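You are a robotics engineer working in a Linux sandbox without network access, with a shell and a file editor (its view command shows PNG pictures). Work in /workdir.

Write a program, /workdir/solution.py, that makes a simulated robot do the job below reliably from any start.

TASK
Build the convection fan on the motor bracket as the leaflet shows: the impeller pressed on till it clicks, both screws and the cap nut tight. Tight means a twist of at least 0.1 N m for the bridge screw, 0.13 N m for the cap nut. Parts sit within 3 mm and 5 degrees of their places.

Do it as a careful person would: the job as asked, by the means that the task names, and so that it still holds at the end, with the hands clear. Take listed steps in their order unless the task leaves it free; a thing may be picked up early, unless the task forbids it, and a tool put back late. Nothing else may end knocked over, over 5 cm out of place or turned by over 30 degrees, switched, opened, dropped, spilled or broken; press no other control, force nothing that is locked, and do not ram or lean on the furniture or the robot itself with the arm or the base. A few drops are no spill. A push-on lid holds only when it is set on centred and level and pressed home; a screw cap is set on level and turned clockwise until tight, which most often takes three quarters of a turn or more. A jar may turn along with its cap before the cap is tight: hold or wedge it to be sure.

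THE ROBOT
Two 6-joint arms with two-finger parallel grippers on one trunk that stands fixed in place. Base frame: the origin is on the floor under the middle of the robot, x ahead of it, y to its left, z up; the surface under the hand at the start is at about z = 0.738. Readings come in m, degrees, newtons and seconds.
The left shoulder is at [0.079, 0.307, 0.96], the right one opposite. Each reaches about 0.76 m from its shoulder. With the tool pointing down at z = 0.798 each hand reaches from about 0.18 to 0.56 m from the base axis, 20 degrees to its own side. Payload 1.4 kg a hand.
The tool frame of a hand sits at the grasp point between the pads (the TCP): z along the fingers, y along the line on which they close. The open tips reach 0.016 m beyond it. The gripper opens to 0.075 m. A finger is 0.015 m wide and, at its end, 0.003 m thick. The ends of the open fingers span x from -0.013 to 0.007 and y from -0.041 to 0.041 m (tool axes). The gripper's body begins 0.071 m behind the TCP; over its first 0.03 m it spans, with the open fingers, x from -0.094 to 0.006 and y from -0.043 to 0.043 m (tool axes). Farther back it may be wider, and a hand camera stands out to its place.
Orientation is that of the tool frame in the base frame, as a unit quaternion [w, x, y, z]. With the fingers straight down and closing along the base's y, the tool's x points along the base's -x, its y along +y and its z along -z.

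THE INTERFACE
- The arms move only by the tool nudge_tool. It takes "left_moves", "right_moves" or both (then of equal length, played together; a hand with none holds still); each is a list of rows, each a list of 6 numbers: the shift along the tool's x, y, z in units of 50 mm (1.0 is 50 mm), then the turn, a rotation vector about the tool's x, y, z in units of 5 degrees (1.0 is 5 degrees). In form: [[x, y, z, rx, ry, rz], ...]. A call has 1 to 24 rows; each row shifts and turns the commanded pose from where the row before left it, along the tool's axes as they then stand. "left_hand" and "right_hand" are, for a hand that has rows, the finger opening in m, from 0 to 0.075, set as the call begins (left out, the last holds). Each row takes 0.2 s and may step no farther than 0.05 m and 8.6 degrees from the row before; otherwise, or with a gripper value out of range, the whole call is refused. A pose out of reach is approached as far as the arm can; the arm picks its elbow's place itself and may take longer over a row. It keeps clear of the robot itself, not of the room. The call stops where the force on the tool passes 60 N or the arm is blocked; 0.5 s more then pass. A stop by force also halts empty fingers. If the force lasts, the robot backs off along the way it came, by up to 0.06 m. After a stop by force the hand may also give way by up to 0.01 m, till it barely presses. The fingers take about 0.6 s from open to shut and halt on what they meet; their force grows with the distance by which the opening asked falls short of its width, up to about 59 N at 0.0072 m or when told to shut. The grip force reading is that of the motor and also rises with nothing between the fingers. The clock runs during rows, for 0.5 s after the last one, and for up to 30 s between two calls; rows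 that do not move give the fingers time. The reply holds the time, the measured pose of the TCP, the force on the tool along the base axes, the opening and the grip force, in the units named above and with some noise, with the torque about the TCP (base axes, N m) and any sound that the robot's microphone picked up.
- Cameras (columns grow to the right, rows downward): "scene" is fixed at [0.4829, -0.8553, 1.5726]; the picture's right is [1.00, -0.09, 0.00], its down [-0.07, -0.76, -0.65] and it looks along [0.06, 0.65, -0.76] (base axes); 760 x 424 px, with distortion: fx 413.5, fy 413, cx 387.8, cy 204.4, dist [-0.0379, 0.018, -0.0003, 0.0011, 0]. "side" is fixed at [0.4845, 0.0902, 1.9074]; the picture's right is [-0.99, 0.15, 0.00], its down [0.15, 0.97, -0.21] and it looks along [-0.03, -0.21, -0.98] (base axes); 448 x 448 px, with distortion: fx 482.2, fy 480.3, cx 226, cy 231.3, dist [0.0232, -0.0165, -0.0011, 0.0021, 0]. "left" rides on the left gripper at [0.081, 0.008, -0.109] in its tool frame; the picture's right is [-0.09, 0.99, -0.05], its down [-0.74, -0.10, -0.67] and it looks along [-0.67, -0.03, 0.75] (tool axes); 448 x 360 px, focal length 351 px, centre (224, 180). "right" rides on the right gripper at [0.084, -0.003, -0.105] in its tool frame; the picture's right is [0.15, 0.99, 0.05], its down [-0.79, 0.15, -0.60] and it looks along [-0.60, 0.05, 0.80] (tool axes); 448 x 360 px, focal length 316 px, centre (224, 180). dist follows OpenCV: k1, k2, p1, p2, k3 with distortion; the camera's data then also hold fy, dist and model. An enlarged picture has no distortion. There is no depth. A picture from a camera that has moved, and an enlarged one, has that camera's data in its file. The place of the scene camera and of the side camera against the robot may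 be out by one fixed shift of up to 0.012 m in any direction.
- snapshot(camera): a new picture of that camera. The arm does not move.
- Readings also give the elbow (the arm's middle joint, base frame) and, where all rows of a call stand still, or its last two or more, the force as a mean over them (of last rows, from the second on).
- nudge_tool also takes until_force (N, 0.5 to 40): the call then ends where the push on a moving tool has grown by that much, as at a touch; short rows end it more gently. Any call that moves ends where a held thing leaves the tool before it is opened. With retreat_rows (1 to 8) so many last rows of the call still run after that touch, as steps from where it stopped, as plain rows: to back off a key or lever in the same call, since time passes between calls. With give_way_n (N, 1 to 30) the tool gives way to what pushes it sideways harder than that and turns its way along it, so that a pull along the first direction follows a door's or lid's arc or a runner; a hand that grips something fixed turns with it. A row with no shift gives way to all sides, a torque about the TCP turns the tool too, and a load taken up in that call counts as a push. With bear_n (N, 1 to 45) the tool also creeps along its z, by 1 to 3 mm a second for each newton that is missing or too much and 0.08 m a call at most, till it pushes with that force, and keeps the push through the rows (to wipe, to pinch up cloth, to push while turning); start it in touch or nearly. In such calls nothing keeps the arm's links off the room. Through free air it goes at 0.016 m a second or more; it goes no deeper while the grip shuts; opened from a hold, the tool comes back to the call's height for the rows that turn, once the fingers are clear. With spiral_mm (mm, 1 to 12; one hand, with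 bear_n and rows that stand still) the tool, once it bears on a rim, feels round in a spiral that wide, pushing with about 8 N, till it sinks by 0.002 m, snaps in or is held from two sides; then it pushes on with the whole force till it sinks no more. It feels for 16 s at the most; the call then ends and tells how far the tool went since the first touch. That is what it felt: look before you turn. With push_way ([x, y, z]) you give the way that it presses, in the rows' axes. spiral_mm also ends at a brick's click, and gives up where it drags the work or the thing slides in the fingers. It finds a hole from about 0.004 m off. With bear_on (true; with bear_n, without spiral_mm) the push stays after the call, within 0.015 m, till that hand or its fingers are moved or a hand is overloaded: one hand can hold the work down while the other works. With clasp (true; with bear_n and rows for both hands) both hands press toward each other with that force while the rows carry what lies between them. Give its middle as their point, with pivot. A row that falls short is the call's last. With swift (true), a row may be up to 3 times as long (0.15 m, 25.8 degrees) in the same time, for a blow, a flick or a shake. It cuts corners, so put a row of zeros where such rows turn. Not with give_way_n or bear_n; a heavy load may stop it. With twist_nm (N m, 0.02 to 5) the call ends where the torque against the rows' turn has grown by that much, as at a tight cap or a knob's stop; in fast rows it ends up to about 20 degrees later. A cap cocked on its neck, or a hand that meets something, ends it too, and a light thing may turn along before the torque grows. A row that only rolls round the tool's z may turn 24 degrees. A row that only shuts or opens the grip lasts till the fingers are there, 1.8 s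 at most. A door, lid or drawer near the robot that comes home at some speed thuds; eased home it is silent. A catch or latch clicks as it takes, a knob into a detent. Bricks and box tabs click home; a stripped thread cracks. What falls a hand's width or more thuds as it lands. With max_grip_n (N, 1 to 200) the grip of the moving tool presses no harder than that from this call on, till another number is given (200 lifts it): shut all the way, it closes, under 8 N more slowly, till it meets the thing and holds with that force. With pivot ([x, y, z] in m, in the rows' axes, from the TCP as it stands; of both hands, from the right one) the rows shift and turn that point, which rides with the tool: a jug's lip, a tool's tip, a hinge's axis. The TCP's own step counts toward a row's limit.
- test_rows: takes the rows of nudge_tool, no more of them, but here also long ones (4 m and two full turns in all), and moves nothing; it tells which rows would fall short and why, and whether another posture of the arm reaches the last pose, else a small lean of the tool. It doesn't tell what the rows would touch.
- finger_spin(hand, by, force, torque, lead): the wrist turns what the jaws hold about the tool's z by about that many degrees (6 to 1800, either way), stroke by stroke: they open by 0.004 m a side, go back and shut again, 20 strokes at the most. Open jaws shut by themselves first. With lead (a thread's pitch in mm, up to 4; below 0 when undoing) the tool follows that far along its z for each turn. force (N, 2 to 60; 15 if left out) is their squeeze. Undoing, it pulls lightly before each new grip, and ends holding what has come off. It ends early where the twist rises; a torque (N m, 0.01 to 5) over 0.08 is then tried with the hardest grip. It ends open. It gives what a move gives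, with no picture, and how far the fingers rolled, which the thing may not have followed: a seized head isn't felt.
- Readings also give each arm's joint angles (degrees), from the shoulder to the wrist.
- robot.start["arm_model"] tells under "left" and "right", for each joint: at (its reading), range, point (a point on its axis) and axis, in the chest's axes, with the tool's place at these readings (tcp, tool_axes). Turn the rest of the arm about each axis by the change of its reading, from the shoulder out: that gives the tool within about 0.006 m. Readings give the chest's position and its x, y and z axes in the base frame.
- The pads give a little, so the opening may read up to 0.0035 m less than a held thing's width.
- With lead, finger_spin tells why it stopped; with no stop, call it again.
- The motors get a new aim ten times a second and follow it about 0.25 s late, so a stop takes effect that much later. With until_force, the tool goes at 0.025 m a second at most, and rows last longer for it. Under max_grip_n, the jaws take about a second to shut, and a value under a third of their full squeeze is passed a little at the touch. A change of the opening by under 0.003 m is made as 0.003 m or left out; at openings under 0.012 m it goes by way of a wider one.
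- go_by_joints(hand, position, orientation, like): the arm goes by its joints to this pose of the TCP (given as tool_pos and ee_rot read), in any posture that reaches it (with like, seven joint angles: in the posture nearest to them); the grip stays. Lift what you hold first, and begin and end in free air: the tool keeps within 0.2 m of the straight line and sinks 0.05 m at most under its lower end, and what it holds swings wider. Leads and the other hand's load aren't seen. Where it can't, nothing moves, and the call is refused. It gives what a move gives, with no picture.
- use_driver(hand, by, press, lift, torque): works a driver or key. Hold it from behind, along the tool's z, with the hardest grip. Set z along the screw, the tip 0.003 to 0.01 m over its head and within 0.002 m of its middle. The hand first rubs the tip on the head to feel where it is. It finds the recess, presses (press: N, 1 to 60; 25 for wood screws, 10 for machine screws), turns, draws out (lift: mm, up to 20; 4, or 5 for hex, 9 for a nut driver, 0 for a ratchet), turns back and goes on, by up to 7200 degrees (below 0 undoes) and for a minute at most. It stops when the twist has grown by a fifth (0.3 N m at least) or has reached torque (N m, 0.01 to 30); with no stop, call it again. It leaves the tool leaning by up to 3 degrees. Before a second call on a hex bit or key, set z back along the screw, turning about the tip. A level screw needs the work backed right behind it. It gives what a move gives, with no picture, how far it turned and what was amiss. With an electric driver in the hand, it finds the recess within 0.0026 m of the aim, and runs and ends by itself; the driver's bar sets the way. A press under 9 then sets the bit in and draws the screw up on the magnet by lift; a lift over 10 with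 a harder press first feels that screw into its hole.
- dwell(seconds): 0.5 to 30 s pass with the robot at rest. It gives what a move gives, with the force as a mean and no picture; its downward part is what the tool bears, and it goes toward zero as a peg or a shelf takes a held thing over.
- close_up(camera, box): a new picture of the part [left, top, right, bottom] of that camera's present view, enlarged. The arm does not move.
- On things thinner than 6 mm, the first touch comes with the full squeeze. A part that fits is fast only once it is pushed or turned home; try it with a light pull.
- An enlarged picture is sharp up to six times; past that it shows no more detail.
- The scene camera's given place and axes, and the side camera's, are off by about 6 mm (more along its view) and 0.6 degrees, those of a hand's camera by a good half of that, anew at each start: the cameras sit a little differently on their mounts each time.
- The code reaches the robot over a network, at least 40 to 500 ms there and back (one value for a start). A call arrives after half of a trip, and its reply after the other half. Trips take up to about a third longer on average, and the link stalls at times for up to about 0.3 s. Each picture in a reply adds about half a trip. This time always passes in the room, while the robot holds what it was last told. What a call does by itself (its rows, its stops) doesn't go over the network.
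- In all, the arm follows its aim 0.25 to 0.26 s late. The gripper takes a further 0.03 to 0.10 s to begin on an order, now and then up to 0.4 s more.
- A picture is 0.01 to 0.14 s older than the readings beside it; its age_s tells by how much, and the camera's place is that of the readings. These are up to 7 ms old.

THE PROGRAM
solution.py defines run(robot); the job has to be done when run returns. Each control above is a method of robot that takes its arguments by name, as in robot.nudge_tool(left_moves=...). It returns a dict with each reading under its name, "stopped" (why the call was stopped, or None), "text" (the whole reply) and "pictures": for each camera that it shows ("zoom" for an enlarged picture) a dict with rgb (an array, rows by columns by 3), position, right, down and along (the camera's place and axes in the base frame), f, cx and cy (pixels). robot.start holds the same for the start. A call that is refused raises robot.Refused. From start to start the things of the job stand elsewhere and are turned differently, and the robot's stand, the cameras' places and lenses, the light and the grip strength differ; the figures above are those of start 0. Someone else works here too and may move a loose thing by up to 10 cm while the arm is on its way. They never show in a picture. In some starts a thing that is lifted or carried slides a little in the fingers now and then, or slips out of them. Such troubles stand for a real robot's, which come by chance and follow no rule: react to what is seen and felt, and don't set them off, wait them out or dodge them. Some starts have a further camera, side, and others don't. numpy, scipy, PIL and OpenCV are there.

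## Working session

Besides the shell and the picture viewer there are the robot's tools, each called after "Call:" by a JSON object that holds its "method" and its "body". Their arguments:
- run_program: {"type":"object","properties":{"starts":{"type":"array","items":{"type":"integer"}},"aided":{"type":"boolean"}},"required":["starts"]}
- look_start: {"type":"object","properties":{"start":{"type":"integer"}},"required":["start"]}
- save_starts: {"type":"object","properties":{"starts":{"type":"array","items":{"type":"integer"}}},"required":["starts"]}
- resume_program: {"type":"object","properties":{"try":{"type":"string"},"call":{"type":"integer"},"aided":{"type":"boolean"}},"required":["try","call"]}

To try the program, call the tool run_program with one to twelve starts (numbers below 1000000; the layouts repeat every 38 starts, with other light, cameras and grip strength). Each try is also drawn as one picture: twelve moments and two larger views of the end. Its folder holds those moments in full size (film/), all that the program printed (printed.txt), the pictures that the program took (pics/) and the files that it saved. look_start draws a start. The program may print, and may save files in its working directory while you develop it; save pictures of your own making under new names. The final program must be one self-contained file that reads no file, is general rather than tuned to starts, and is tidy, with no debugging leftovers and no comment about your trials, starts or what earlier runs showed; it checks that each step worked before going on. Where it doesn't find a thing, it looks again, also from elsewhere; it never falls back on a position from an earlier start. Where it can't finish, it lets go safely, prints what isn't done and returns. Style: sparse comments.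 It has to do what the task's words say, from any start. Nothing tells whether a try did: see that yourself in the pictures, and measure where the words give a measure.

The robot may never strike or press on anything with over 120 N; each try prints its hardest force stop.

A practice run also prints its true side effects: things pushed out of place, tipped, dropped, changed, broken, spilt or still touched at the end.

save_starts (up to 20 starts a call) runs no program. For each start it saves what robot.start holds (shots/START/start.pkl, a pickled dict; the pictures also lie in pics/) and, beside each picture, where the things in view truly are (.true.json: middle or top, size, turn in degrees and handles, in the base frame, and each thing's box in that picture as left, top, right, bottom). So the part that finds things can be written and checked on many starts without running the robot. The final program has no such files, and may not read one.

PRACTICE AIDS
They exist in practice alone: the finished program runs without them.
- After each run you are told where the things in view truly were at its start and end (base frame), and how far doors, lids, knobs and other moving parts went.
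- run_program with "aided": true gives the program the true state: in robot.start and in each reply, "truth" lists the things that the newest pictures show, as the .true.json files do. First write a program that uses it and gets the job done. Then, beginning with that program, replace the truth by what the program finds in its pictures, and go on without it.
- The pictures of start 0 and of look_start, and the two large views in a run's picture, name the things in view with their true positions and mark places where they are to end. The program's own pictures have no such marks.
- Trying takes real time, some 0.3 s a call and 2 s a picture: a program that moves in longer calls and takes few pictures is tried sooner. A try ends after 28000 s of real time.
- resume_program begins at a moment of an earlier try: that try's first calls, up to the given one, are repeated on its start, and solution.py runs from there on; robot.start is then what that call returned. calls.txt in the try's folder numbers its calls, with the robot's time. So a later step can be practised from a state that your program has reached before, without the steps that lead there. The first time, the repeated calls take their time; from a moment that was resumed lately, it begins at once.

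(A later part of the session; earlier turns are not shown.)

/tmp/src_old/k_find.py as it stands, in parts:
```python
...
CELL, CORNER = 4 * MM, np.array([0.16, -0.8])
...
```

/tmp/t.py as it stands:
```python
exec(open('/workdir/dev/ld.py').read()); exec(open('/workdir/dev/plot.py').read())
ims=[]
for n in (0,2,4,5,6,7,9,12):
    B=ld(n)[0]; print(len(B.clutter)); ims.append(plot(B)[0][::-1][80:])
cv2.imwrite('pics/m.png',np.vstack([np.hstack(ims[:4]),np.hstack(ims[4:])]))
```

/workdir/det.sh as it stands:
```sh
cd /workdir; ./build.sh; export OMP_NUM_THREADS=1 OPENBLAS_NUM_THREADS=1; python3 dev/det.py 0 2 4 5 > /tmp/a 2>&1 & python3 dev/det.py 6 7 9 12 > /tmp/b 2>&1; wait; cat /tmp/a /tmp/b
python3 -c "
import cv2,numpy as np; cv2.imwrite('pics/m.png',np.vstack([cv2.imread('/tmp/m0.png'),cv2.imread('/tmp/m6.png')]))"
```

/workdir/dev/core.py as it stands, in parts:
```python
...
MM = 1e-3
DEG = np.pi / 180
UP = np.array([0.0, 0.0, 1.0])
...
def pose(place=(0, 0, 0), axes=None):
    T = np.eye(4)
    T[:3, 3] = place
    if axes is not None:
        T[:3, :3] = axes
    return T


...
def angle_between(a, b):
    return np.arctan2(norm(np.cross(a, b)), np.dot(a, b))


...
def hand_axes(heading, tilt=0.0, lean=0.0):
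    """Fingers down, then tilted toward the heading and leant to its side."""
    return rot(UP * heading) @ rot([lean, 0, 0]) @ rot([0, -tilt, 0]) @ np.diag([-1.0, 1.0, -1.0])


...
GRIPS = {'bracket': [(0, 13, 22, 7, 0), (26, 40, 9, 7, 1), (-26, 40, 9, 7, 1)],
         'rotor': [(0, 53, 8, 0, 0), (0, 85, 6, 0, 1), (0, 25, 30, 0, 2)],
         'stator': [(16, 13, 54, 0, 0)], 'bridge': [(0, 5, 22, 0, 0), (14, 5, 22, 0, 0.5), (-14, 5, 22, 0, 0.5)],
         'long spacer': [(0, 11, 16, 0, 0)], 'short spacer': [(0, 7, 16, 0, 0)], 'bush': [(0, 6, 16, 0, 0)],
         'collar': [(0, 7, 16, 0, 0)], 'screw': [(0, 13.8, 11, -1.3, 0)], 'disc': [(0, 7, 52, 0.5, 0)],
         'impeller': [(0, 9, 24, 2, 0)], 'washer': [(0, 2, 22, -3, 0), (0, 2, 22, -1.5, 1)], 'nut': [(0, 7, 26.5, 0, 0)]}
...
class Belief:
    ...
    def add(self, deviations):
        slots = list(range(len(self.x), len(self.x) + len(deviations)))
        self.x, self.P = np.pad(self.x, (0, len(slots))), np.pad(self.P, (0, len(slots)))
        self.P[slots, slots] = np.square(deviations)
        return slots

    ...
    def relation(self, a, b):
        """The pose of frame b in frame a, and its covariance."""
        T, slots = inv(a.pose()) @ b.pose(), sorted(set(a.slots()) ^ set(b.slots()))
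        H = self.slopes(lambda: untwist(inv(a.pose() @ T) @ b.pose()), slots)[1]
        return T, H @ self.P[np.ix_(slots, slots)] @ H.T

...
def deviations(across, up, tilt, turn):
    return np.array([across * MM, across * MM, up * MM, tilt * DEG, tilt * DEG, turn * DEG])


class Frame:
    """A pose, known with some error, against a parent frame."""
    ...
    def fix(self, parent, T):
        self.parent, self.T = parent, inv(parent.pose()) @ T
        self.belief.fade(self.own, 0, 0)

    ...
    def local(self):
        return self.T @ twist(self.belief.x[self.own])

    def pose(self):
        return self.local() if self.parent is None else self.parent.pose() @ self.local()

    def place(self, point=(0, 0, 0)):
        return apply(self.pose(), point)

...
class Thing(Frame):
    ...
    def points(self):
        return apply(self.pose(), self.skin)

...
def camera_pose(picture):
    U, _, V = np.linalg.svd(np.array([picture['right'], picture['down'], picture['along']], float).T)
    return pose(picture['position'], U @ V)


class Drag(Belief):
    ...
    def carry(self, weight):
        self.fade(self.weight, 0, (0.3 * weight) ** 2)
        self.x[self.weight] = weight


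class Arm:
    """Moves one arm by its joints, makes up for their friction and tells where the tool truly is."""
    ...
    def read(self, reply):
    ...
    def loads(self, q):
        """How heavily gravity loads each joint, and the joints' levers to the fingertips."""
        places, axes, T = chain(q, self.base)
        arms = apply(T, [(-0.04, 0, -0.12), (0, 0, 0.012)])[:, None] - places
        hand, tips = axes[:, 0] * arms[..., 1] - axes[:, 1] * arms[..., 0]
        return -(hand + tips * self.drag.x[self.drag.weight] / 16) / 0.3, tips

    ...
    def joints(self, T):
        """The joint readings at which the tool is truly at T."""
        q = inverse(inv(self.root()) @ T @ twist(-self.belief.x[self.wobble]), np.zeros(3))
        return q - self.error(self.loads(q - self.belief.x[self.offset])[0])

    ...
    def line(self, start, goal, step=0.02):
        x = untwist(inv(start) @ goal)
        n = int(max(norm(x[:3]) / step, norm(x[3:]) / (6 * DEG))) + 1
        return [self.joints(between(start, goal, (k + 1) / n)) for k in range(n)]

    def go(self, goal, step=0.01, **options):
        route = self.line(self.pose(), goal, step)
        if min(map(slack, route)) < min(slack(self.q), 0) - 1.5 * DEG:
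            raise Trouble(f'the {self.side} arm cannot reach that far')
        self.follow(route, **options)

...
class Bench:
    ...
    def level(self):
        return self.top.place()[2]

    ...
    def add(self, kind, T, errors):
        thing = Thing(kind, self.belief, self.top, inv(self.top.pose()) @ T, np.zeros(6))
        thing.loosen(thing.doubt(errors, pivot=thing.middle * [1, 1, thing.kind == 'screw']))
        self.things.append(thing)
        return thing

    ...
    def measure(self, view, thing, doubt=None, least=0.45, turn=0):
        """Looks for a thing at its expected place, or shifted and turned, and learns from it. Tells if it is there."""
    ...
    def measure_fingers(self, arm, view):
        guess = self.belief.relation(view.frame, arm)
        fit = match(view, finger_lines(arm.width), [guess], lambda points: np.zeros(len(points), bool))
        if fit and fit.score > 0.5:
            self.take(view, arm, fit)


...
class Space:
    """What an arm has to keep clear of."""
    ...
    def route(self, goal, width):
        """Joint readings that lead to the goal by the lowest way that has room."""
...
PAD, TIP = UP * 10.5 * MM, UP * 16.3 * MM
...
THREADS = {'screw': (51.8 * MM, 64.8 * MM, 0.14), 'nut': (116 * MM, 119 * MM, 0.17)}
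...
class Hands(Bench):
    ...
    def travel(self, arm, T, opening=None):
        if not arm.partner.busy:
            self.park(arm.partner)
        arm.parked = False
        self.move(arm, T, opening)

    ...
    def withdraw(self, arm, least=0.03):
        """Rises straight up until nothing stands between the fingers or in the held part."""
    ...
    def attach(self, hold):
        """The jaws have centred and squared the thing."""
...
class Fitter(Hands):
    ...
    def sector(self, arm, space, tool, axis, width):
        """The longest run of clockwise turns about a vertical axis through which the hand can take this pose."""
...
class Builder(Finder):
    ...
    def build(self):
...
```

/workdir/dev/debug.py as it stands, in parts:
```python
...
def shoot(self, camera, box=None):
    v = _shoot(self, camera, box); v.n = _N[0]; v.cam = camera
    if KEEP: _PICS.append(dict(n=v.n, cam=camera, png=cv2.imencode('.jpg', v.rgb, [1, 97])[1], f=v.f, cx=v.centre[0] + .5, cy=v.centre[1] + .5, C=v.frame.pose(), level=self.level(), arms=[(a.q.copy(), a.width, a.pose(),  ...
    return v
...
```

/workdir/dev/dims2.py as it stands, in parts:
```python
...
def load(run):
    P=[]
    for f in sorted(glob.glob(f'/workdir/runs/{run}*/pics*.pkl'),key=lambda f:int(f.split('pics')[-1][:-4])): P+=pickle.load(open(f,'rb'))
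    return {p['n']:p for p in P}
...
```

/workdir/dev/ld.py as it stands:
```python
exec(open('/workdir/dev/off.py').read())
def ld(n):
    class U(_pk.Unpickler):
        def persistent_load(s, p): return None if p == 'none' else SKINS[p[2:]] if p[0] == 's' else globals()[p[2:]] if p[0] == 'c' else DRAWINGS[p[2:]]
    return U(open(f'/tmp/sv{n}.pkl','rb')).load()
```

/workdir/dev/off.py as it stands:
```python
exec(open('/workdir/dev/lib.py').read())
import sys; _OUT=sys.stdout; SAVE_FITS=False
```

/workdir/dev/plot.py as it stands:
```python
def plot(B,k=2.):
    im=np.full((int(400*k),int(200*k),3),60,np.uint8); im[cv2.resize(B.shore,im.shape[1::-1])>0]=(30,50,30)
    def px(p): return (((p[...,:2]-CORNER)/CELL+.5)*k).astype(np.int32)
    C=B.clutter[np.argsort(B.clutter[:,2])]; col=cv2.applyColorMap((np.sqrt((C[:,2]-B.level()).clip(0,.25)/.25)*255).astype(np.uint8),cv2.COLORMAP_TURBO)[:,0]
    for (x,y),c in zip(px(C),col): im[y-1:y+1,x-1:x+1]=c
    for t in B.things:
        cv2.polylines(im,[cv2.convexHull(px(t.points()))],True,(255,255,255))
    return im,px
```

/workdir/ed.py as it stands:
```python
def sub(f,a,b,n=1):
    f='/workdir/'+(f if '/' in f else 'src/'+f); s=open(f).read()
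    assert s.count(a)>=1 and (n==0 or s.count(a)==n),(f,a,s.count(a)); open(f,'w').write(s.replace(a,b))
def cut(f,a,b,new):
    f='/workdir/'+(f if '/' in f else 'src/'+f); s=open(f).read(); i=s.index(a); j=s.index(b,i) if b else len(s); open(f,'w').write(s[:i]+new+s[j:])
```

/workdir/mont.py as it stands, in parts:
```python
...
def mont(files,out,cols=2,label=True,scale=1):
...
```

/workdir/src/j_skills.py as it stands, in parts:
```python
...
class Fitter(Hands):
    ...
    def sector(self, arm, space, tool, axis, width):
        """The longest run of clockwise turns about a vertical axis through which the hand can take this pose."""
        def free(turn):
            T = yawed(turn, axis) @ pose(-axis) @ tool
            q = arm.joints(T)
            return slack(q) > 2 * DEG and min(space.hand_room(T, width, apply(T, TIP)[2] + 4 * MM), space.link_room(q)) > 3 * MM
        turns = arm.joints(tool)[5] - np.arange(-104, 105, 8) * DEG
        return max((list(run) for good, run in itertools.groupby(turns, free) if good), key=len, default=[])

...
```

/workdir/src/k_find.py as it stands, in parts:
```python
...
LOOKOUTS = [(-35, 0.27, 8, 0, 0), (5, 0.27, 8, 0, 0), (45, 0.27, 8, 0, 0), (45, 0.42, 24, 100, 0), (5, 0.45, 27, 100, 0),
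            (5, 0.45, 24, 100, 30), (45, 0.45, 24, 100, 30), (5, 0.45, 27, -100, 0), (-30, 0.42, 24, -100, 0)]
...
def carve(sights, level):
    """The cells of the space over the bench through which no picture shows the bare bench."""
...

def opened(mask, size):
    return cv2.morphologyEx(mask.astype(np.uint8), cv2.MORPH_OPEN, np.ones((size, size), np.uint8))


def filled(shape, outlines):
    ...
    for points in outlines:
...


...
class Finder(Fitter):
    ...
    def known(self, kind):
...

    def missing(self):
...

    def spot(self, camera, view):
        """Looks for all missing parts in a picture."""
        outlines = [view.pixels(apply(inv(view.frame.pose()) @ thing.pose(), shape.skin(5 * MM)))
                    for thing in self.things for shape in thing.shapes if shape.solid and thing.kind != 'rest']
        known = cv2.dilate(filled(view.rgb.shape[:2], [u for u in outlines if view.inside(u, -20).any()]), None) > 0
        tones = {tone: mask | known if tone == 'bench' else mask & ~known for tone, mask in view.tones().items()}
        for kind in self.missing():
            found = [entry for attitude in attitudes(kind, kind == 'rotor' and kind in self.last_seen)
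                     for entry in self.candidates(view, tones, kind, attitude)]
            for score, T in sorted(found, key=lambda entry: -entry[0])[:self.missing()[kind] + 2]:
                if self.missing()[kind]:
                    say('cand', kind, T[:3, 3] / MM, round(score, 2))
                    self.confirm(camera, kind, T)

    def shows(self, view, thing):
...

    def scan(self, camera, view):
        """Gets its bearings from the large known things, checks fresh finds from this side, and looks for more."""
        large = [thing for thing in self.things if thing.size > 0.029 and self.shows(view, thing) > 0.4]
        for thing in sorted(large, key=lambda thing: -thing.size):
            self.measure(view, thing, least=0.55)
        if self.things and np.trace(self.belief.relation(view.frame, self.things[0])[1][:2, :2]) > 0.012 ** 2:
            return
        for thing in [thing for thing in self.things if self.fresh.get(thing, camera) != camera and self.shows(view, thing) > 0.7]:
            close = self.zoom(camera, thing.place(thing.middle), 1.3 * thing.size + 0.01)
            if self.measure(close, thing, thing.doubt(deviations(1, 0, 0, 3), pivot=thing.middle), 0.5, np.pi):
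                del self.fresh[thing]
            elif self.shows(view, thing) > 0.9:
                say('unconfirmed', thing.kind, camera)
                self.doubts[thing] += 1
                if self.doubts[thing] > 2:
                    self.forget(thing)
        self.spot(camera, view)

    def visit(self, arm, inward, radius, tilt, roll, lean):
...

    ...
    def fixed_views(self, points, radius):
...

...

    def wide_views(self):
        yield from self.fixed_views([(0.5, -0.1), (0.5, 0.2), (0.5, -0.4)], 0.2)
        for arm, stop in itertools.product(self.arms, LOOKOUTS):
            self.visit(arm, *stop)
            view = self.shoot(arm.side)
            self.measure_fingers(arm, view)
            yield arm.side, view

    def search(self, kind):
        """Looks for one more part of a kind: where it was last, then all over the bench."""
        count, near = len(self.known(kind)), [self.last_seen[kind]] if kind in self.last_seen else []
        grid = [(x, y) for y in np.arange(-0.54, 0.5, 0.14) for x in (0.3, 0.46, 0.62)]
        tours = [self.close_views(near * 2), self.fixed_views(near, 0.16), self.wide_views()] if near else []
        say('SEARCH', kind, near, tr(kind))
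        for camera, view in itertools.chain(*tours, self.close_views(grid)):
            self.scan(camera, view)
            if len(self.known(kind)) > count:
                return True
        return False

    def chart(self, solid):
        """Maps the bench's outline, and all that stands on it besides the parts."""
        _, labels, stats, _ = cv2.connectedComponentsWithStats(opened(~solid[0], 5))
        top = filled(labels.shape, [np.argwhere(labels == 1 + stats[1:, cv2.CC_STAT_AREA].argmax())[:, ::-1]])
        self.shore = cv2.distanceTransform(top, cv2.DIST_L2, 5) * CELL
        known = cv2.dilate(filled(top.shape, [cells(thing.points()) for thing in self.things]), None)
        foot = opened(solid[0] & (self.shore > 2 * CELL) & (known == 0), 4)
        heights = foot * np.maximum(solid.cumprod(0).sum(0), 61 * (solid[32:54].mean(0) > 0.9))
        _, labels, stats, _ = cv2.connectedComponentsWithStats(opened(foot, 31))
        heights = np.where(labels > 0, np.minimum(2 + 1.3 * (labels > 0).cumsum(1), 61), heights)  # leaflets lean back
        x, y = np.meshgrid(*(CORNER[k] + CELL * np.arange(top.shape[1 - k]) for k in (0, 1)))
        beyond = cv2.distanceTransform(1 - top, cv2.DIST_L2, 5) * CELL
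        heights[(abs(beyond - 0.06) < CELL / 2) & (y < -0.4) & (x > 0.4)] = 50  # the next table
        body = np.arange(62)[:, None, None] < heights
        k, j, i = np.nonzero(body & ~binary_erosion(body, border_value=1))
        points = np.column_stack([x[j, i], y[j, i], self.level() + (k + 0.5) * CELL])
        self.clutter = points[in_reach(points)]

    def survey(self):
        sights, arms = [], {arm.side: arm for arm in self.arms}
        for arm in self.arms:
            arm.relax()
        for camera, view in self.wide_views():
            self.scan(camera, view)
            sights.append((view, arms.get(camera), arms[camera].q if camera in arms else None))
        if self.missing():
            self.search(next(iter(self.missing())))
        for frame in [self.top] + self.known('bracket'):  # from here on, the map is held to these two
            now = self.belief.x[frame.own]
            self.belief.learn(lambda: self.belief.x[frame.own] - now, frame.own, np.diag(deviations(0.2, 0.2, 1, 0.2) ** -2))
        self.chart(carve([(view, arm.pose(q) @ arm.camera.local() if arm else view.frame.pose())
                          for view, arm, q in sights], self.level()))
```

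View /workdir/pics/m.png

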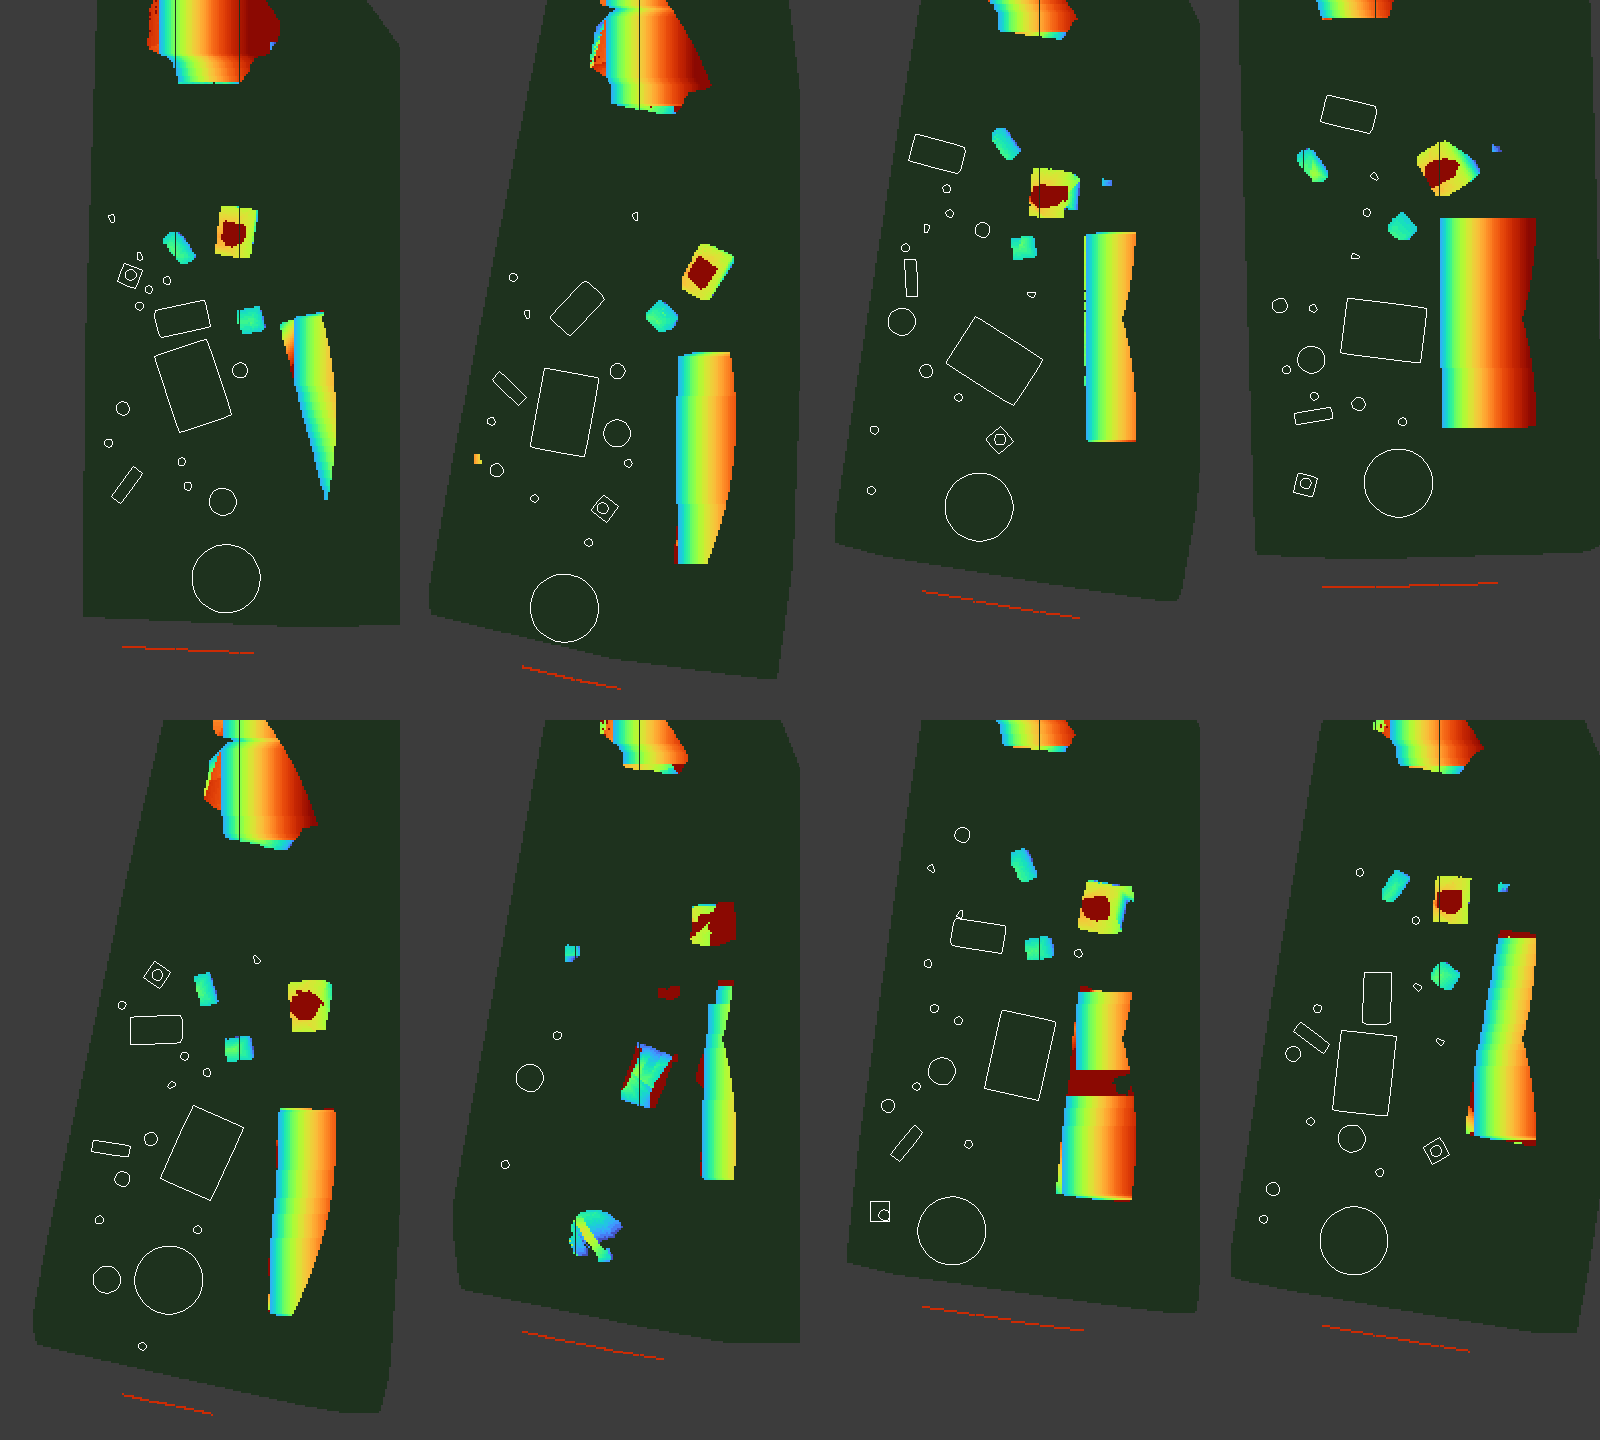

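```bash
cd /workdir && python3 - <<'E'
from ed import *
sub('k_find.py','''def opened(mask, size):
    return cv2.morphologyEx(mask.astype(np.uint8), cv2.MORPH_OPEN, np.ones((size, size), np.uint8))''','''def opened(mask, *size):
    return cv2.morphologyEx(mask.astype(np.uint8), cv2.MORPH_OPEN, np.ones(size, np.uint8))''')
sub('k_find.py','opened(~solid[0], 5)','opened(~solid[0], 5, 5)')
cut('k_find.py','        foot = opened(solid[0]','        x, y = np.meshgrid','''        foot = solid[0] & (self.shore > 2 * CELL) & (known == 0)
        outlines = cv2.findContours(opened(foot, 41, 13), cv2.RETR_EXTERNAL, cv2.CHAIN_APPROX_SIMPLE)[0]
        leaflets = filled(top.shape, [cv2.boxPoints(cv2.minAreaRect(points)) for points in outlines])
        heights = opened(foot & (leaflets == 0), 3, 3) * np.maximum(solid.cumprod(0).sum(0), 61 * (
            (solid[32:54].mean(0) > 0.9) & solid[:15].all(0)))  # a driver's handle stands out over its shaft
        heights = np.where(leaflets, np.minimum(2 + 1.3 * leaflets.cumsum(1), 61), heights)  # leaflets lean back
''')
sub('k_find.py','''        for kind in self.missing():
            found =''','''        for kind in [kind for kind in self.missing() if not any(self.vague(view, twin) for twin in self.known(kind))]:
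            found =''')
cut('k_find.py','    def scan(','            close =','''    def vague(self, view, thing):
        return np.trace(self.belief.relation(view.frame, thing)[1][:3, :3]) > 0.015 ** 2

    def scan(self, camera, view):
        """Gets its bearings from the large known things, checks fresh finds from this side, and looks for more."""
        large = [thing for thing in self.things if thing.size > 0.025 and thing.kind != 'rest' and self.shows(view, thing) > 0.4]
        for thing in sorted(large, key=lambda thing: -thing.size):
            self.measure(view, thing, least=0.55)
        for thing in [thing for thing in self.things if self.fresh.get(thing, camera) != camera]:
            if self.shows(view, thing) < 0.7 or self.vague(view, thing):
                continue
''')
cut('k_find.py','    def wide_views','    def search','''    def wide_views(self):
        for arm in self.arms:
            yield from self.fixed_views([(0.5, -0.1), (0.5, 0.2), (0.5, -0.4)], 0.2)
            for stop in LOOKOUTS:
                self.visit(arm, *stop)
                view = self.shoot(arm.side)
                self.measure_fingers(arm, view)
                yield arm.side, view

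''')
cut('k_find.py','        self.chart(carve(',None,'''        self.chart(carve([(view, self.register(view, arm.pose(q) @ arm.camera.local() if arm else view.frame.pose()))
                          for view, arm, q in sights], self.level()))

''')
sub('k_find.py','    def chart(','''    def register(self, view, C):
        """The pose, near C, from which an earlier picture shows the things where they are now known to be."""
        kept = self.belief.x.copy(), self.belief.P.copy()
        self.belief.P *= 0.01
        view.frame = Frame(self.belief, None, C, deviations(3, 3, 0.4, 0.4))
        for thing in sorted(self.things, key=lambda thing: -thing.size):
            if self.shows(view, thing) > 0.5:
                self.measure(view, thing, least=0.55)
        C = view.frame.pose()
        self.belief.x, self.belief.P = kept
        return C

    def chart(''')
E
bash det.sh 2>&1 | cut -c1-200; python3 /tmp/t.py
```

```text
0 fresh [] []
0 end {} 81 20 level -3.573679398134355 []
2 fresh ['screw', 'screw'] [('screw', 'side'), ('screw', 'left'), ('screw', 'left'), ('screw', 'left'), ('screw', 'left'), ('screw', 'left'), ('screw', 'right')]
2 end {'long spacer': 1} 161 44 level -3.2247190838481377 [('screw', 17)]
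4 fresh [] []
4 end {} 85 28 level -1.8909571877561149 [('screw', 17), ('screw', 15)]
5 fresh ['short spacer', 'short spacer'] []
5 end {} 100 27 level -2.2885036945816672 []
6 fresh [] []
6 end {} 81 20 level -3.0503115940643255 []
7 fresh [] []
7 end {} 174 45 level -4.5779179573886 [('screw', 15)]
9 fresh [] []
9 end {} 94 28 level -1.5472117488666282 [('screw', 17)]
12 fresh [] []
12 end {} 106 33 level -3.019147134723066 []
24741
23394
21548
31462
21711
20901
23007
25658
```

View /workdir/pics/m.png

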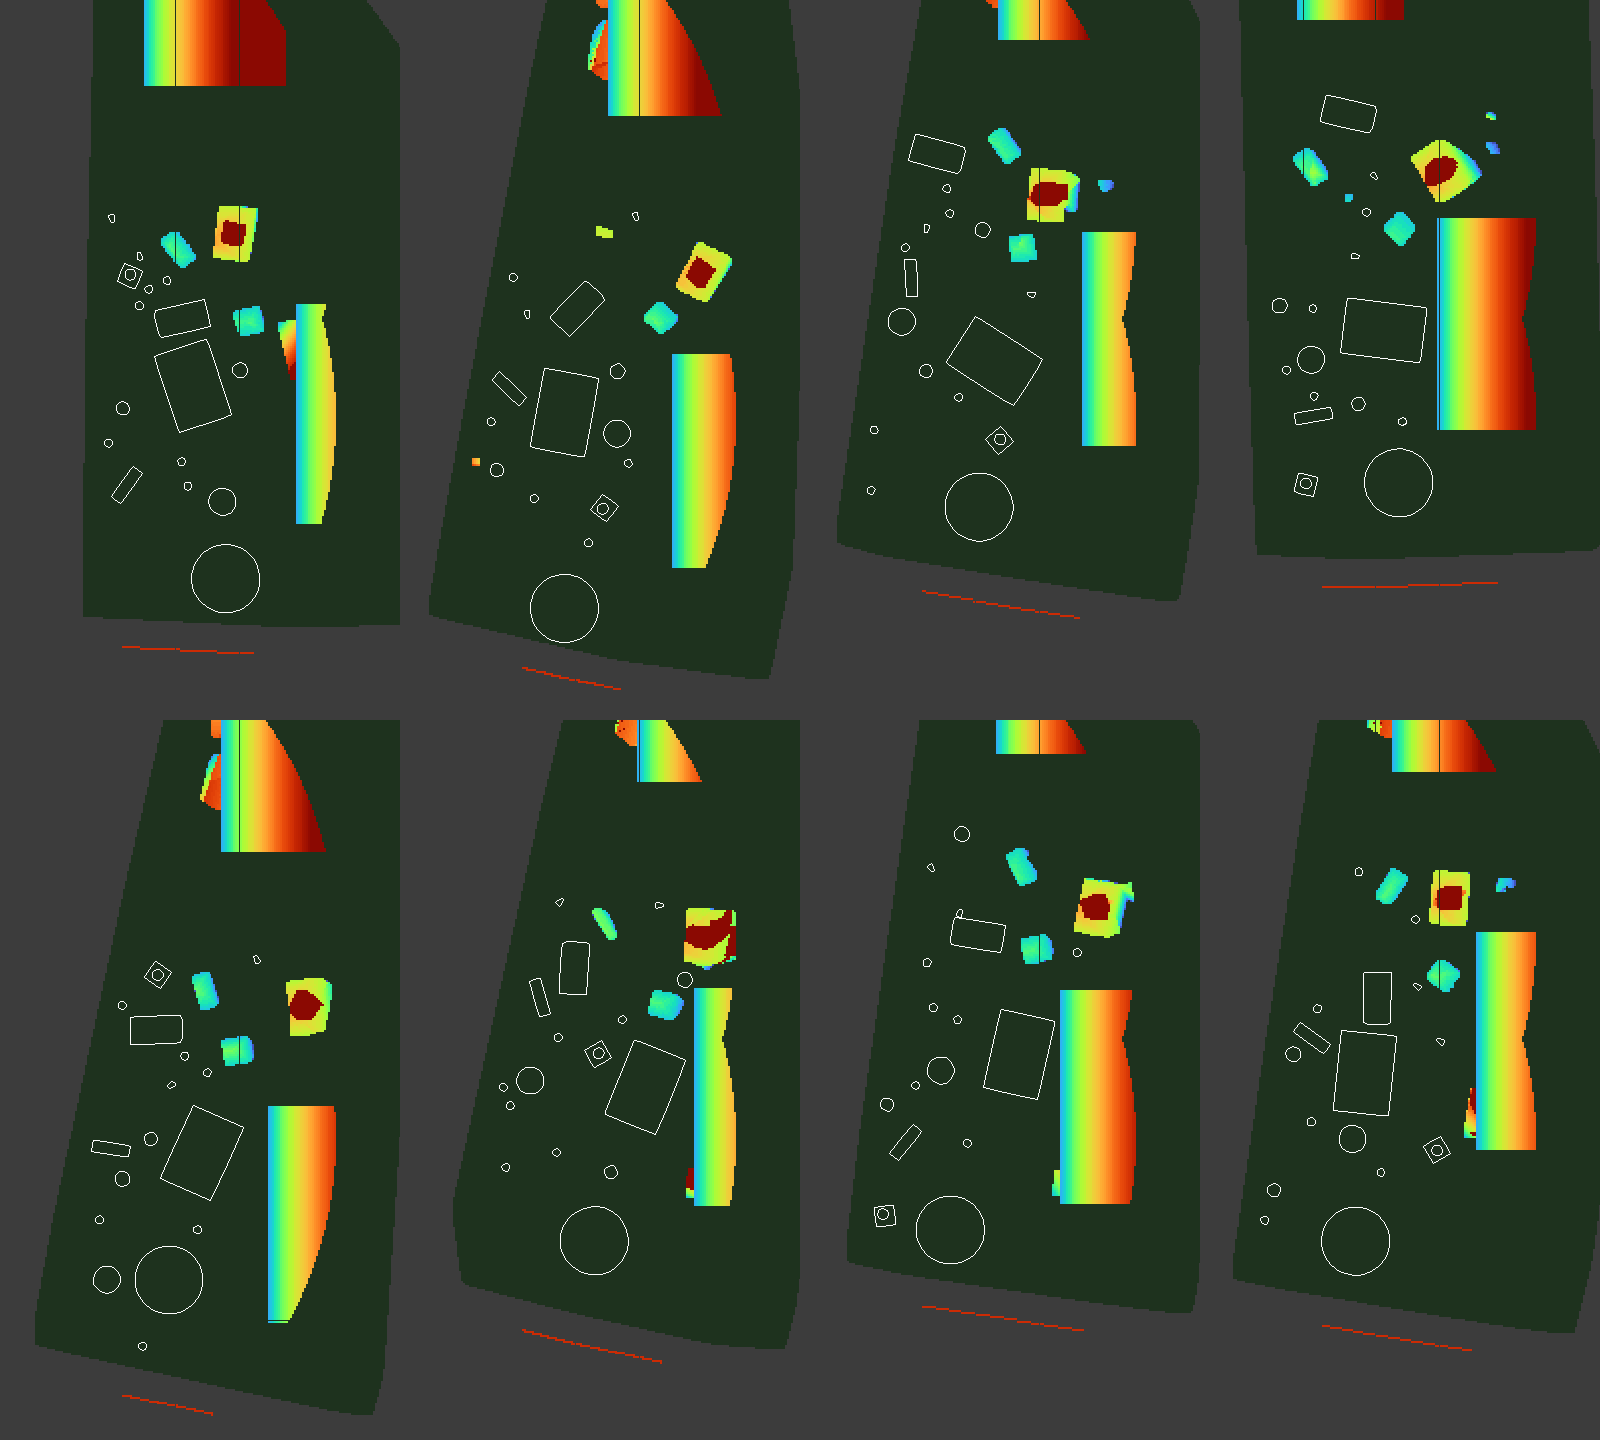

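```bash
cd /workdir && python3 - <<'E'
from ed import *
cut('k_find.py','        outlines = cv2.findContours','        heights = opened(','''        leaflets = opened(foot, 5, 5) & cv2.dilate(opened(foot, 41, 13), np.ones((9, 25), np.uint8))
''')
E
cat > /tmp/u.py <<'E'
exec(open('/workdir/dev/off.py').read())
s=_pk.load(open('shots/0/start.pkl','rb')); p=s['pictures']['scene']; C=camera_pose(p)
K=np.array([[p['f'],0,p['cx']],[0,p['fy'],p['cy']],[0,0,1]])
u=cv2.undistortPoints(np.array([[443,169],[522,293],[622,199],[505,82.]])[:,None],K,np.array(p['dist']))[:,0]
r=np.c_[u,np.ones(4)]@C[:3,:3].T; e=C[:3,3]
a,b=[e+x*(.74-e[2])/x[2] for x in r[:2]]; d=(b-a)/norm(b-a); print(a,b,norm(b-a))
for x,f in ((r[2],b),(r[3],a)):
    t=e+x*((f-e)@d)/(x@d); print(t,(t-f)[2],norm((t-f)[:2]),(t-f)[2]/norm((t-f)[:2]))
E
python3 /tmp/u.py
cat > dev/sim.py <<'E'
exec(open('/workdir/dev/ld.py').read()); exec(open('/workdir/dev/plot.py').read())
def CHECKPOINT(*a): pass
def follow(s,route,opening=None,*a,**k):
    s.q=route[-1]; s.load=s.loads(s.q)[0]; ROWS[0]+=len(route)
    if opening is not None: s.width=opening
    return True
ROWS=[0]; Arm.follow=follow; Arm.relax=lambda s:0
def say(*a): print(f'{_time.process_time()-T0:4.0f}',*[round(x,2) if isinstance(x,float) else x for x in a])
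class Sim(Builder):
    def look(s,*a): return True
    def review(s,*a): pass
    def pick(s,h):
        A,t=h.arm,h.thing; say('   pick',t.kind,t.place()[:2],A.side,'tilt',h.tilt/DEG,'room',h.room/MM,'cost',h.cost)
        s.travel(A,pose(h.back*.045)@h.tool,h.opening); A.follow([A.joints(h.tool)],h.width); s.attach(h); s.frm=t.place(); s.withdraw(A)
    def set_down(s,A,T):
        t=A.held; say('   down',T[:2,3]); s.travel(A,pose(UP*.025)@T@inv(t.local())); A.go(T@inv(t.local())); t.fix(s.top,T); A.held=None; A.drag.carry(0); A.width+=.007; s.withdraw(A); MOVES.append((s.frm,t.points()))
    def mount(s,A,seat,goal,short):
        t=A.held; br=s.mounted['bracket']; say('   mount',t.kind,A.side,short,'tilt',angle_between((goal@inv(t.local()))[:3,2],-UP)/DEG) if short or t.kind=='screw' else 0
        s.travel(A,pose(UP*(seat.top+.015-seat.place[2]))@goal@inv(t.local())); A.go(pose(UP*short)@goal@inv(t.local())); t.fix(br,goal); A.held=None; A.drag.carry(0); A.width+=.007; s.withdraw(A); s.mounted[t.kind]=seat.part=t
    def tighten(s,seat,arms):
        br=s.mounted['bracket']; T=pose(br.place([seat.place[0],0,THREADS[seat.kind][1]]),hand_axes(0))@pose(-TIP); w=GRIPS[seat.kind][0][2]*MM+.009
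        S=[s.sector(A,Space(s,A,[seat.part]),T,seat.part.place(),w) for A in arms]; say('   sector',[len(x) for x in S]); k=np.argmax([len(x) for x in S])
        s.travel(arms[k],pose(T[:3,3]+UP*.027,hand_axes(S[k][0])),w); seat.part.fix(br,br.pose()@pose([seat.place[0],0,THREADS[seat.kind][0]]))
    def search(s,k): return False
for n in map(int,sys.argv[1:]):
    B,_,TP,lev=ld(n); B.__class__=Sim; T0=_time.process_time(); MOVES=[]; ROWS[0]=0; print('=====',n)
    class R: Refused=RuntimeError; dwell=None
    B.robot=R; Sim.recover=lambda s,t:0
    for A in B.arms: A.parked=False
    for k in B.missing():
        T=max((T for kk,T in TP if kk==k),key=lambda T:min([norm(t.place()-T[:3,3]) for t in B.known(k)]+[9])); T[2,3]+=B.level()-lev; B.add(k,T,np.zeros(6)); B.clutter=B.clutter[norm((B.clutter-T[:3,3])[:,:2],axis=1)>.02]
    im,px=plot(B)
    try: B.build()
    except Exception as e: say('FAIL',_tb.format_exc()[-400:])
    print('moves',len(MOVES),'rows',ROWS[0])
    for a,P in MOVES: cv2.polylines(im,[cv2.convexHull(px(P))],True,(0,255,255)); cv2.line(im,px(a),px(P.mean(0)),(0,160,160))
    cv2.imwrite(f'/tmp/p{n}.png',im[::-1][80:])
E
cat > sim.sh <<'E'
cd /workdir; ./build.sh; export OMP_NUM_THREADS=1 OPENBLAS_NUM_THREADS=1; timeout 560 python3 -u dev/sim.py 0 2 4 5 > /tmp/a 2>&1 & timeout 560 python3 -u dev/sim.py 6 7 9 12 > /tmp/b 2>&1; wait; cat /tmp/a /tmp/b > /tmp/sim.txt; python3 mont.py 4 1 /tmp/p{0,2,4,5,6,7,9,12}.png
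E
bash det.sh >/dev/null 2>&1; ./build.sh; timeout 300 python3 -u dev/sim.py 0
```

```text
[ 0.72 -0.03  0.74] [ 0.83 -0.43  0.74] 0.4219120071825615
[ 0.96 -0.4   1.01] 0.26752828217900837 0.1365486063757226 1.9592164964531855
[0.86 0.01 1.  ] 0.2553363905090271 0.14111905783049072 1.8093685887254993
===== 0
   1 site 5.9 [inf, inf] [ 0.43 -0.11] 117.0 right True
   6 halfway nut 12 0.13 inf
   6    pick nut [ 0.4  -0.18] right tilt 0.0 room 10.0 cost 0.0
   6    down [ 0.46 -0.25]
   7 site 4.9 [inf, inf] [ 0.43 -0.11] 117.0 right True
  11    pick bracket [ 0.54 -0.13] right tilt 8.0 room 10.0 cost 0.44
  11    down [ 0.43 -0.11]
  12 site 3.16 [inf, np.float64(3.1590193070887853)] [ 0.43 -0.11] -63.0 right False
  22 prepare impeller [np.float64(0.2541706920928167), np.float64(0.2541706920928167)]
  26 PLAN long spacer 0.31
  26    pick long spacer [ 0.52 -0.29] right tilt 0.0 room 10.0 cost 0.0
  28 PLAN long spacer 1.35
  28    pick long spacer [0.49 0.08] right tilt 24.0 room 10.0 cost 0.14
  29 PLAN rotor 1.95
  29    pick rotor [ 0.64 -0.1 ] right tilt 32.0 room 10.0 cost 0.95
  30 PLAN stator 1.98
  30    pick stator [0.54 0.  ] right tilt 24.0 room 10.0 cost 0.19
  31 PLAN short spacer 0.08
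  31    pick short spacer [ 0.38 -0.25] right tilt 0.0 room 10.0 cost 0.0
  32 PLAN short spacer 0.96
  32    pick short spacer [0.46 0.06] right tilt 16.0 room 6.32 cost 0.07
  35 PLAN bush 0.36
  35    pick bush [0.44 0.03] right tilt 8.0 room 10.0 cost 0.02
  36 PLAN bridge 0.55
  36    pick bridge [ 0.41 -0.33] right tilt 0.0 room 10.0 cost 0.25
  37 PLAN screw 1.96
  37    pick screw [0.38 0.19] left tilt -32.0 room 10.0 cost 1.42
  37    mount screw left 0.0 tilt 44.0
  37    sector [0, 10]
  38 PLAN screw 1.84
  38    pick screw [0.44 0.13] right tilt 32.0 room 5.0 cost 0.77
  38    mount screw right 0.0 tilt 43.98
  38    sector [0, 11]
  39 PLAN disc 0.78
  39    pick disc [ 0.6  -0.37] right tilt 16.0 room 10.0 cost 0.37
  39 PLAN collar 0.03
  39    pick collar [ 0.53 -0.33] right tilt 0.0 room 10.0 cost 0.0
  39 PLAN impeller 10.43
  40 halfway impeller 6 0.5 7.93
  40    pick impeller [ 0.61 -0.52] right tilt 32.0 room 9.02 cost 0.25
  40    down [ 0.45 -0.48]
  40 PLAN impeller 0.04
  40    pick impeller [ 0.45 -0.48] right tilt 0.0 room 9.9 cost 0.0
  41 PLAN washer 1.23
  41    pick washer [0.42 0.09] right tilt 16.0 room 3.98 cost 0.82
  42 PLAN nut 0.03
  42    pick nut [ 0.46 -0.25] right tilt 0.0 room 10.0 cost 0.0
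  42 WEDGE [124.5  65.  -90. ] 131.43 0.8
  42    sector [27]
moves 3 rows 1189
```

```bash
cd /workdir && python3 - <<'E'
from ed import *
sub('k_find.py','np.minimum(2 + 1.3 * leaflets.cumsum(1), 61)','np.minimum(1.9 * leaflets.cumsum(1), 66)')
sub('k_find.py','np.arange(62)','np.arange(67)')
sub('j_skills.py','np.arange(-104, 105, 8)','np.arange(-112, 113, 8)')
E
bash det.sh >/dev/null 2>&1; bash sim.sh; grep -v -E "PLAN|   down|room [5-9]\.[0-9]* cost [01]|room 10.0 cost [01]" /tmp/sim.txt | sed 's/np.float64//g; s/\(\.[0-9][0-9]\)[0-9]*/\1/g; s/  */ /g' | cut -c1-150 | tail -n +15
```

```text
moves 3 rows 1190
===== 2
 2 site 4.04 [inf, inf] [ 0.4 -0.11] 118.5 right True
 9 halfway bridge 8 0.95 inf
 11 site 3.04 [inf, inf] [ 0.4 -0.11] 118.5 right True
 16 site 1.32 [inf, (1.31)] [ 0.4 -0.11] -61.5 right False
 26 prepare stator [(0.16), (0.16)]
 27 prepare screw [14.0, 14.0]
 36 halfway stator 1 1.05 2.06
 43 mount screw right 0.0 tilt 66.96
 44 sector [2, 11]
 44 halfway screw 0 inf inf
 44 TROUBLE the screw cannot be taken where it lies []
 45 halfway screw 0 inf inf
 45 TROUBLE the screw cannot be taken where it lies []
 45 halfway screw 0 inf inf
 45 TROUBLE the screw cannot be taken where it lies []
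 45 halfway screw 0 inf inf
 45 TROUBLE the screw cannot be taken where it lies []
 45 FAIL Traceback (most recent call last):
 File "/workdir/dev/sim.py", line 33, in <module>
 try: B.build()
 ~~~~~~~^^
 File "<string>", line 2196, in build
 File "<string>", line 2178, in persist
 File "<string>", line 2127, in fill
Trouble: the screw cannot be taken where it lies

moves 3 rows 755
===== 4
 2 site 6.6 [inf, inf] [ 0.38 -0.14] 117.0 right True
 7 halfway nut 12 0.16 inf
 9 site 5.6 [inf, inf] [ 0.38 -0.14] 117.0 right True
 15 site 3.75 [inf, (3.75)] [ 0.38 -0.14] -63.0 right False
 22 prepare screw [(0.27), (0.27)]
 31 halfway stator 3 1.5 1.5
 31 mount stator left 0.01 tilt 31.97
 38 mount screw left 0.0 tilt 43.96
 38 sector [1, 11]
 40 halfway screw 2 2.35 inf
 41 mount screw right 0.0 tilt 50.99
 41 sector [0, 12]
 44 pick washer [ 0.56 -0.24] right tilt 8.0 room 3.73 cost 0.99
 44 WEDGE [109.5 65. -90. ] 126.31 0.98
 44 sector [29]
moves 3 rows 1419
===== 5
 2 site 5.43 [inf, inf] [0.38 0.14] 63.0 left True
 8 site 3.5 [(3.50), inf] [0.38 0.14] -117.0 left False
 11 prepare impeller [(0.01), (0.01)]
 17 prepare short spacer [14.0, 14.0]
 19 prepare short spacer [14.0, 14.0]
 20 prepare screw [(0.01), (0.03)]
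 44 halfway short spacer 0 inf inf
 46 halfway short spacer 0 inf inf
 48 halfway impeller 6 2.73 inf
 52 halfway short spacer 0 inf inf
 53 halfway short spacer 0 inf inf
 55 halfway nut 9 0.22 inf
 59 halfway short spacer 0 inf inf
 60 halfway short spacer 0 inf inf
 65 halfway bridge 4 3.03 inf
 68 halfway short spacer 0 inf inf
 70 halfway short spacer 0 inf inf
 71 halfway impeller 12 0.47 inf
 75 halfway short spacer 0 inf inf
 75 halfway short spacer 0 inf inf
 75 halfway short spacer 0 inf inf
 78 halfway short spacer 0 inf inf
 78 halfway short spacer 0 inf inf
 78 halfway short spacer 0 inf inf
 78 TROUBLE the short spacer cannot be taken where it lies []
 82 halfway short spacer 0 inf inf
 82 halfway short spacer 0 inf inf
 82 halfway short spacer 0 inf inf
 84 halfway short spacer 0 inf inf
 84 halfway short spacer 0 inf inf
 84 halfway short spacer 0 inf inf
 84 TROUBLE the short spacer cannot be taken where it lies []
 88 halfway short spacer 0 inf inf
 88 halfway short spacer 0 inf inf
 88 halfway short spacer 0 inf inf
 91 halfway short spacer 0 inf inf
 91 halfway short spacer 0 inf inf
 91 halfway short spacer 0 inf inf
 91 TROUBLE the short spacer cannot be taken where it lies []
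 94 halfway short spacer 0 inf inf
 94 halfway short spacer 0 inf inf
 94 halfway short spacer 0 inf inf
 97 halfway short spacer 0 inf inf
 97 halfway short spacer 0 inf inf
 97 halfway short spacer 0 inf inf
 97 TROUBLE the short spacer cannot be taken where it lies []
 97 FAIL Traceback (most recent call last):
 File "/workdir/dev/sim.py", line 33, in <module>
 try: B.build()
 ~~~~~~~^^
 File "<string>", line 2196, in build
 File "<string>", line 2178, in persist
 File "<string>", line 2127, in fill
Trouble: the short spacer cannot be taken where it lies

moves 5 rows 609
===== 6
 1 site 5.99 [inf, inf] [ 0.41 -0.1 ] 100.0 right True
 5 halfway stator 4 2.12 inf
 6 site 4.99 [inf, inf] [ 0.41 -0.1 ] 100.0 right True
 11 site 3.09 [inf, (3.09)] [ 0.41 -0.1 ] -80.0 right False
 17 prepare screw [(0.00), (0.00)]
 17 prepare screw [14.0, 14.0]
 37 halfway screw 3 1.22 inf
 38 mount screw right 0.0 tilt 50.99
 38 sector [4, 14]
 38 halfway screw 0 inf inf
 38 TROUBLE the screw cannot be taken where it lies []
 38 halfway screw 0 inf inf
 38 TROUBLE the screw cannot be taken where it lies []
 38 halfway screw 0 inf inf
 38 TROUBLE the screw cannot be taken where it lies []
 38 halfway screw 0 inf inf
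 38 TROUBLE the screw cannot be taken where it lies []
 38 FAIL Traceback (most recent call last):
 File "/workdir/dev/sim.py", line 33, in <module>
 try: B.build()
 ~~~~~~~^^
 File "<string>", line 2196, in build
 File "<string>", line 2178, in persist
 File "<string>", line 2127, in fill
Trouble: the screw cannot be taken where it lies

moves 3 rows 740
===== 7
 2 site 8.83 [inf, inf] [ 0.42 -0.1 ] 118.5 right True
 4 halfway disc 10 0.25 inf
 5 site 7.83 [inf, inf] [ 0.42 -0.1 ] 118.5 right True
 9 halfway long spacer 12 0.25 inf
 11 site 6.83 [inf, inf] [ 0.42 -0.1 ] 118.5 right True
 14 halfway collar 12 0.26 inf
 16 site 5.83 [inf, inf] [ 0.42 -0.1 ] 118.5 right True
 19 site 3.88 [inf, (3.87)] [ 0.42 -0.1 ] 118.5 right False
 29 prepare rotor [(0.77), (0.77)]
 35 halfway rotor 1 0.35 0.35
 41 mount screw left 0.0 tilt 31.02
 41 sector [0, 12]
 42 mount screw left 0.0 tilt 36.98
 42 sector [2, 11]
 46 WEDGE [111. 65. -90.] 131.7 1.12
 46 sector [29]
moves 4 rows 1402
===== 9
 2 site 7.29 [inf, inf] [0.41 0.1 ] 60.0 left True
 8 halfway long spacer 12 0.3 inf
 10 site 6.29 [inf, inf] [0.41 0.1 ] 60.0 left True
 16 halfway short spacer 12 0.45 inf
 18 site 5.29 [inf, inf] [0.41 0.1 ] 60.0 left True
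 22 site 3.33 [(3.32), inf] [0.41 0.1 ] 60.0 left False
 24 prepare impeller [(0.00), (0.00)]
 35 prepare long spacer [(1.37), (1.37)]
 41 halfway long spacer 2 1.88 4.24
 45 mount stator left 0.01 tilt 8.07
 53 mount screw left 0.0 tilt 44.0
 54 sector [11, 2]
 54 mount screw left 0.0 tilt 67.02
 55 sector [12, 0]
 57 halfway impeller 6 2.28 2.28
 60 WEDGE [-142.5 55. -90. ] -130.89 1.07
 60 sector [29]
moves 4 rows 1459
===== 12
 2 site 7.13 [inf, inf] [0.4 0.17] 69.0 left True
 7 site 5.11 [(5.11), inf] [0.4 0.17] -111.0 left False
 9 prepare impeller [(0.00), (0.00)]
 12 prepare nut [(0.00), (0.00)]
 19 prepare screw [(1.19), (0.50)]
 19 prepare screw [(0.17), (0.17)]
 34 pick bush [0.59 0.24] left tilt -9.0 room 4.67 cost 1.02
 37 halfway screw 1 1.96 inf
 37 mount screw left 0.0 tilt 57.98
 38 sector [12, 0]
 39 halfway screw 2 1.51 inf
 40 mount screw left 0.0 tilt 50.99
 40 sector [11, 0]
 43 halfway impeller 6 1.03 7.99
 44 pick washer [ 0.63 -0.22] right tilt 32.0 room 4.37 cost 1.14
 45 halfway nut 8 0.3 5.68
 46 WEDGE [-103.5 65. -90. ] -125.51 1.1
 46 sector [29]
moves 5 rows 1590
```

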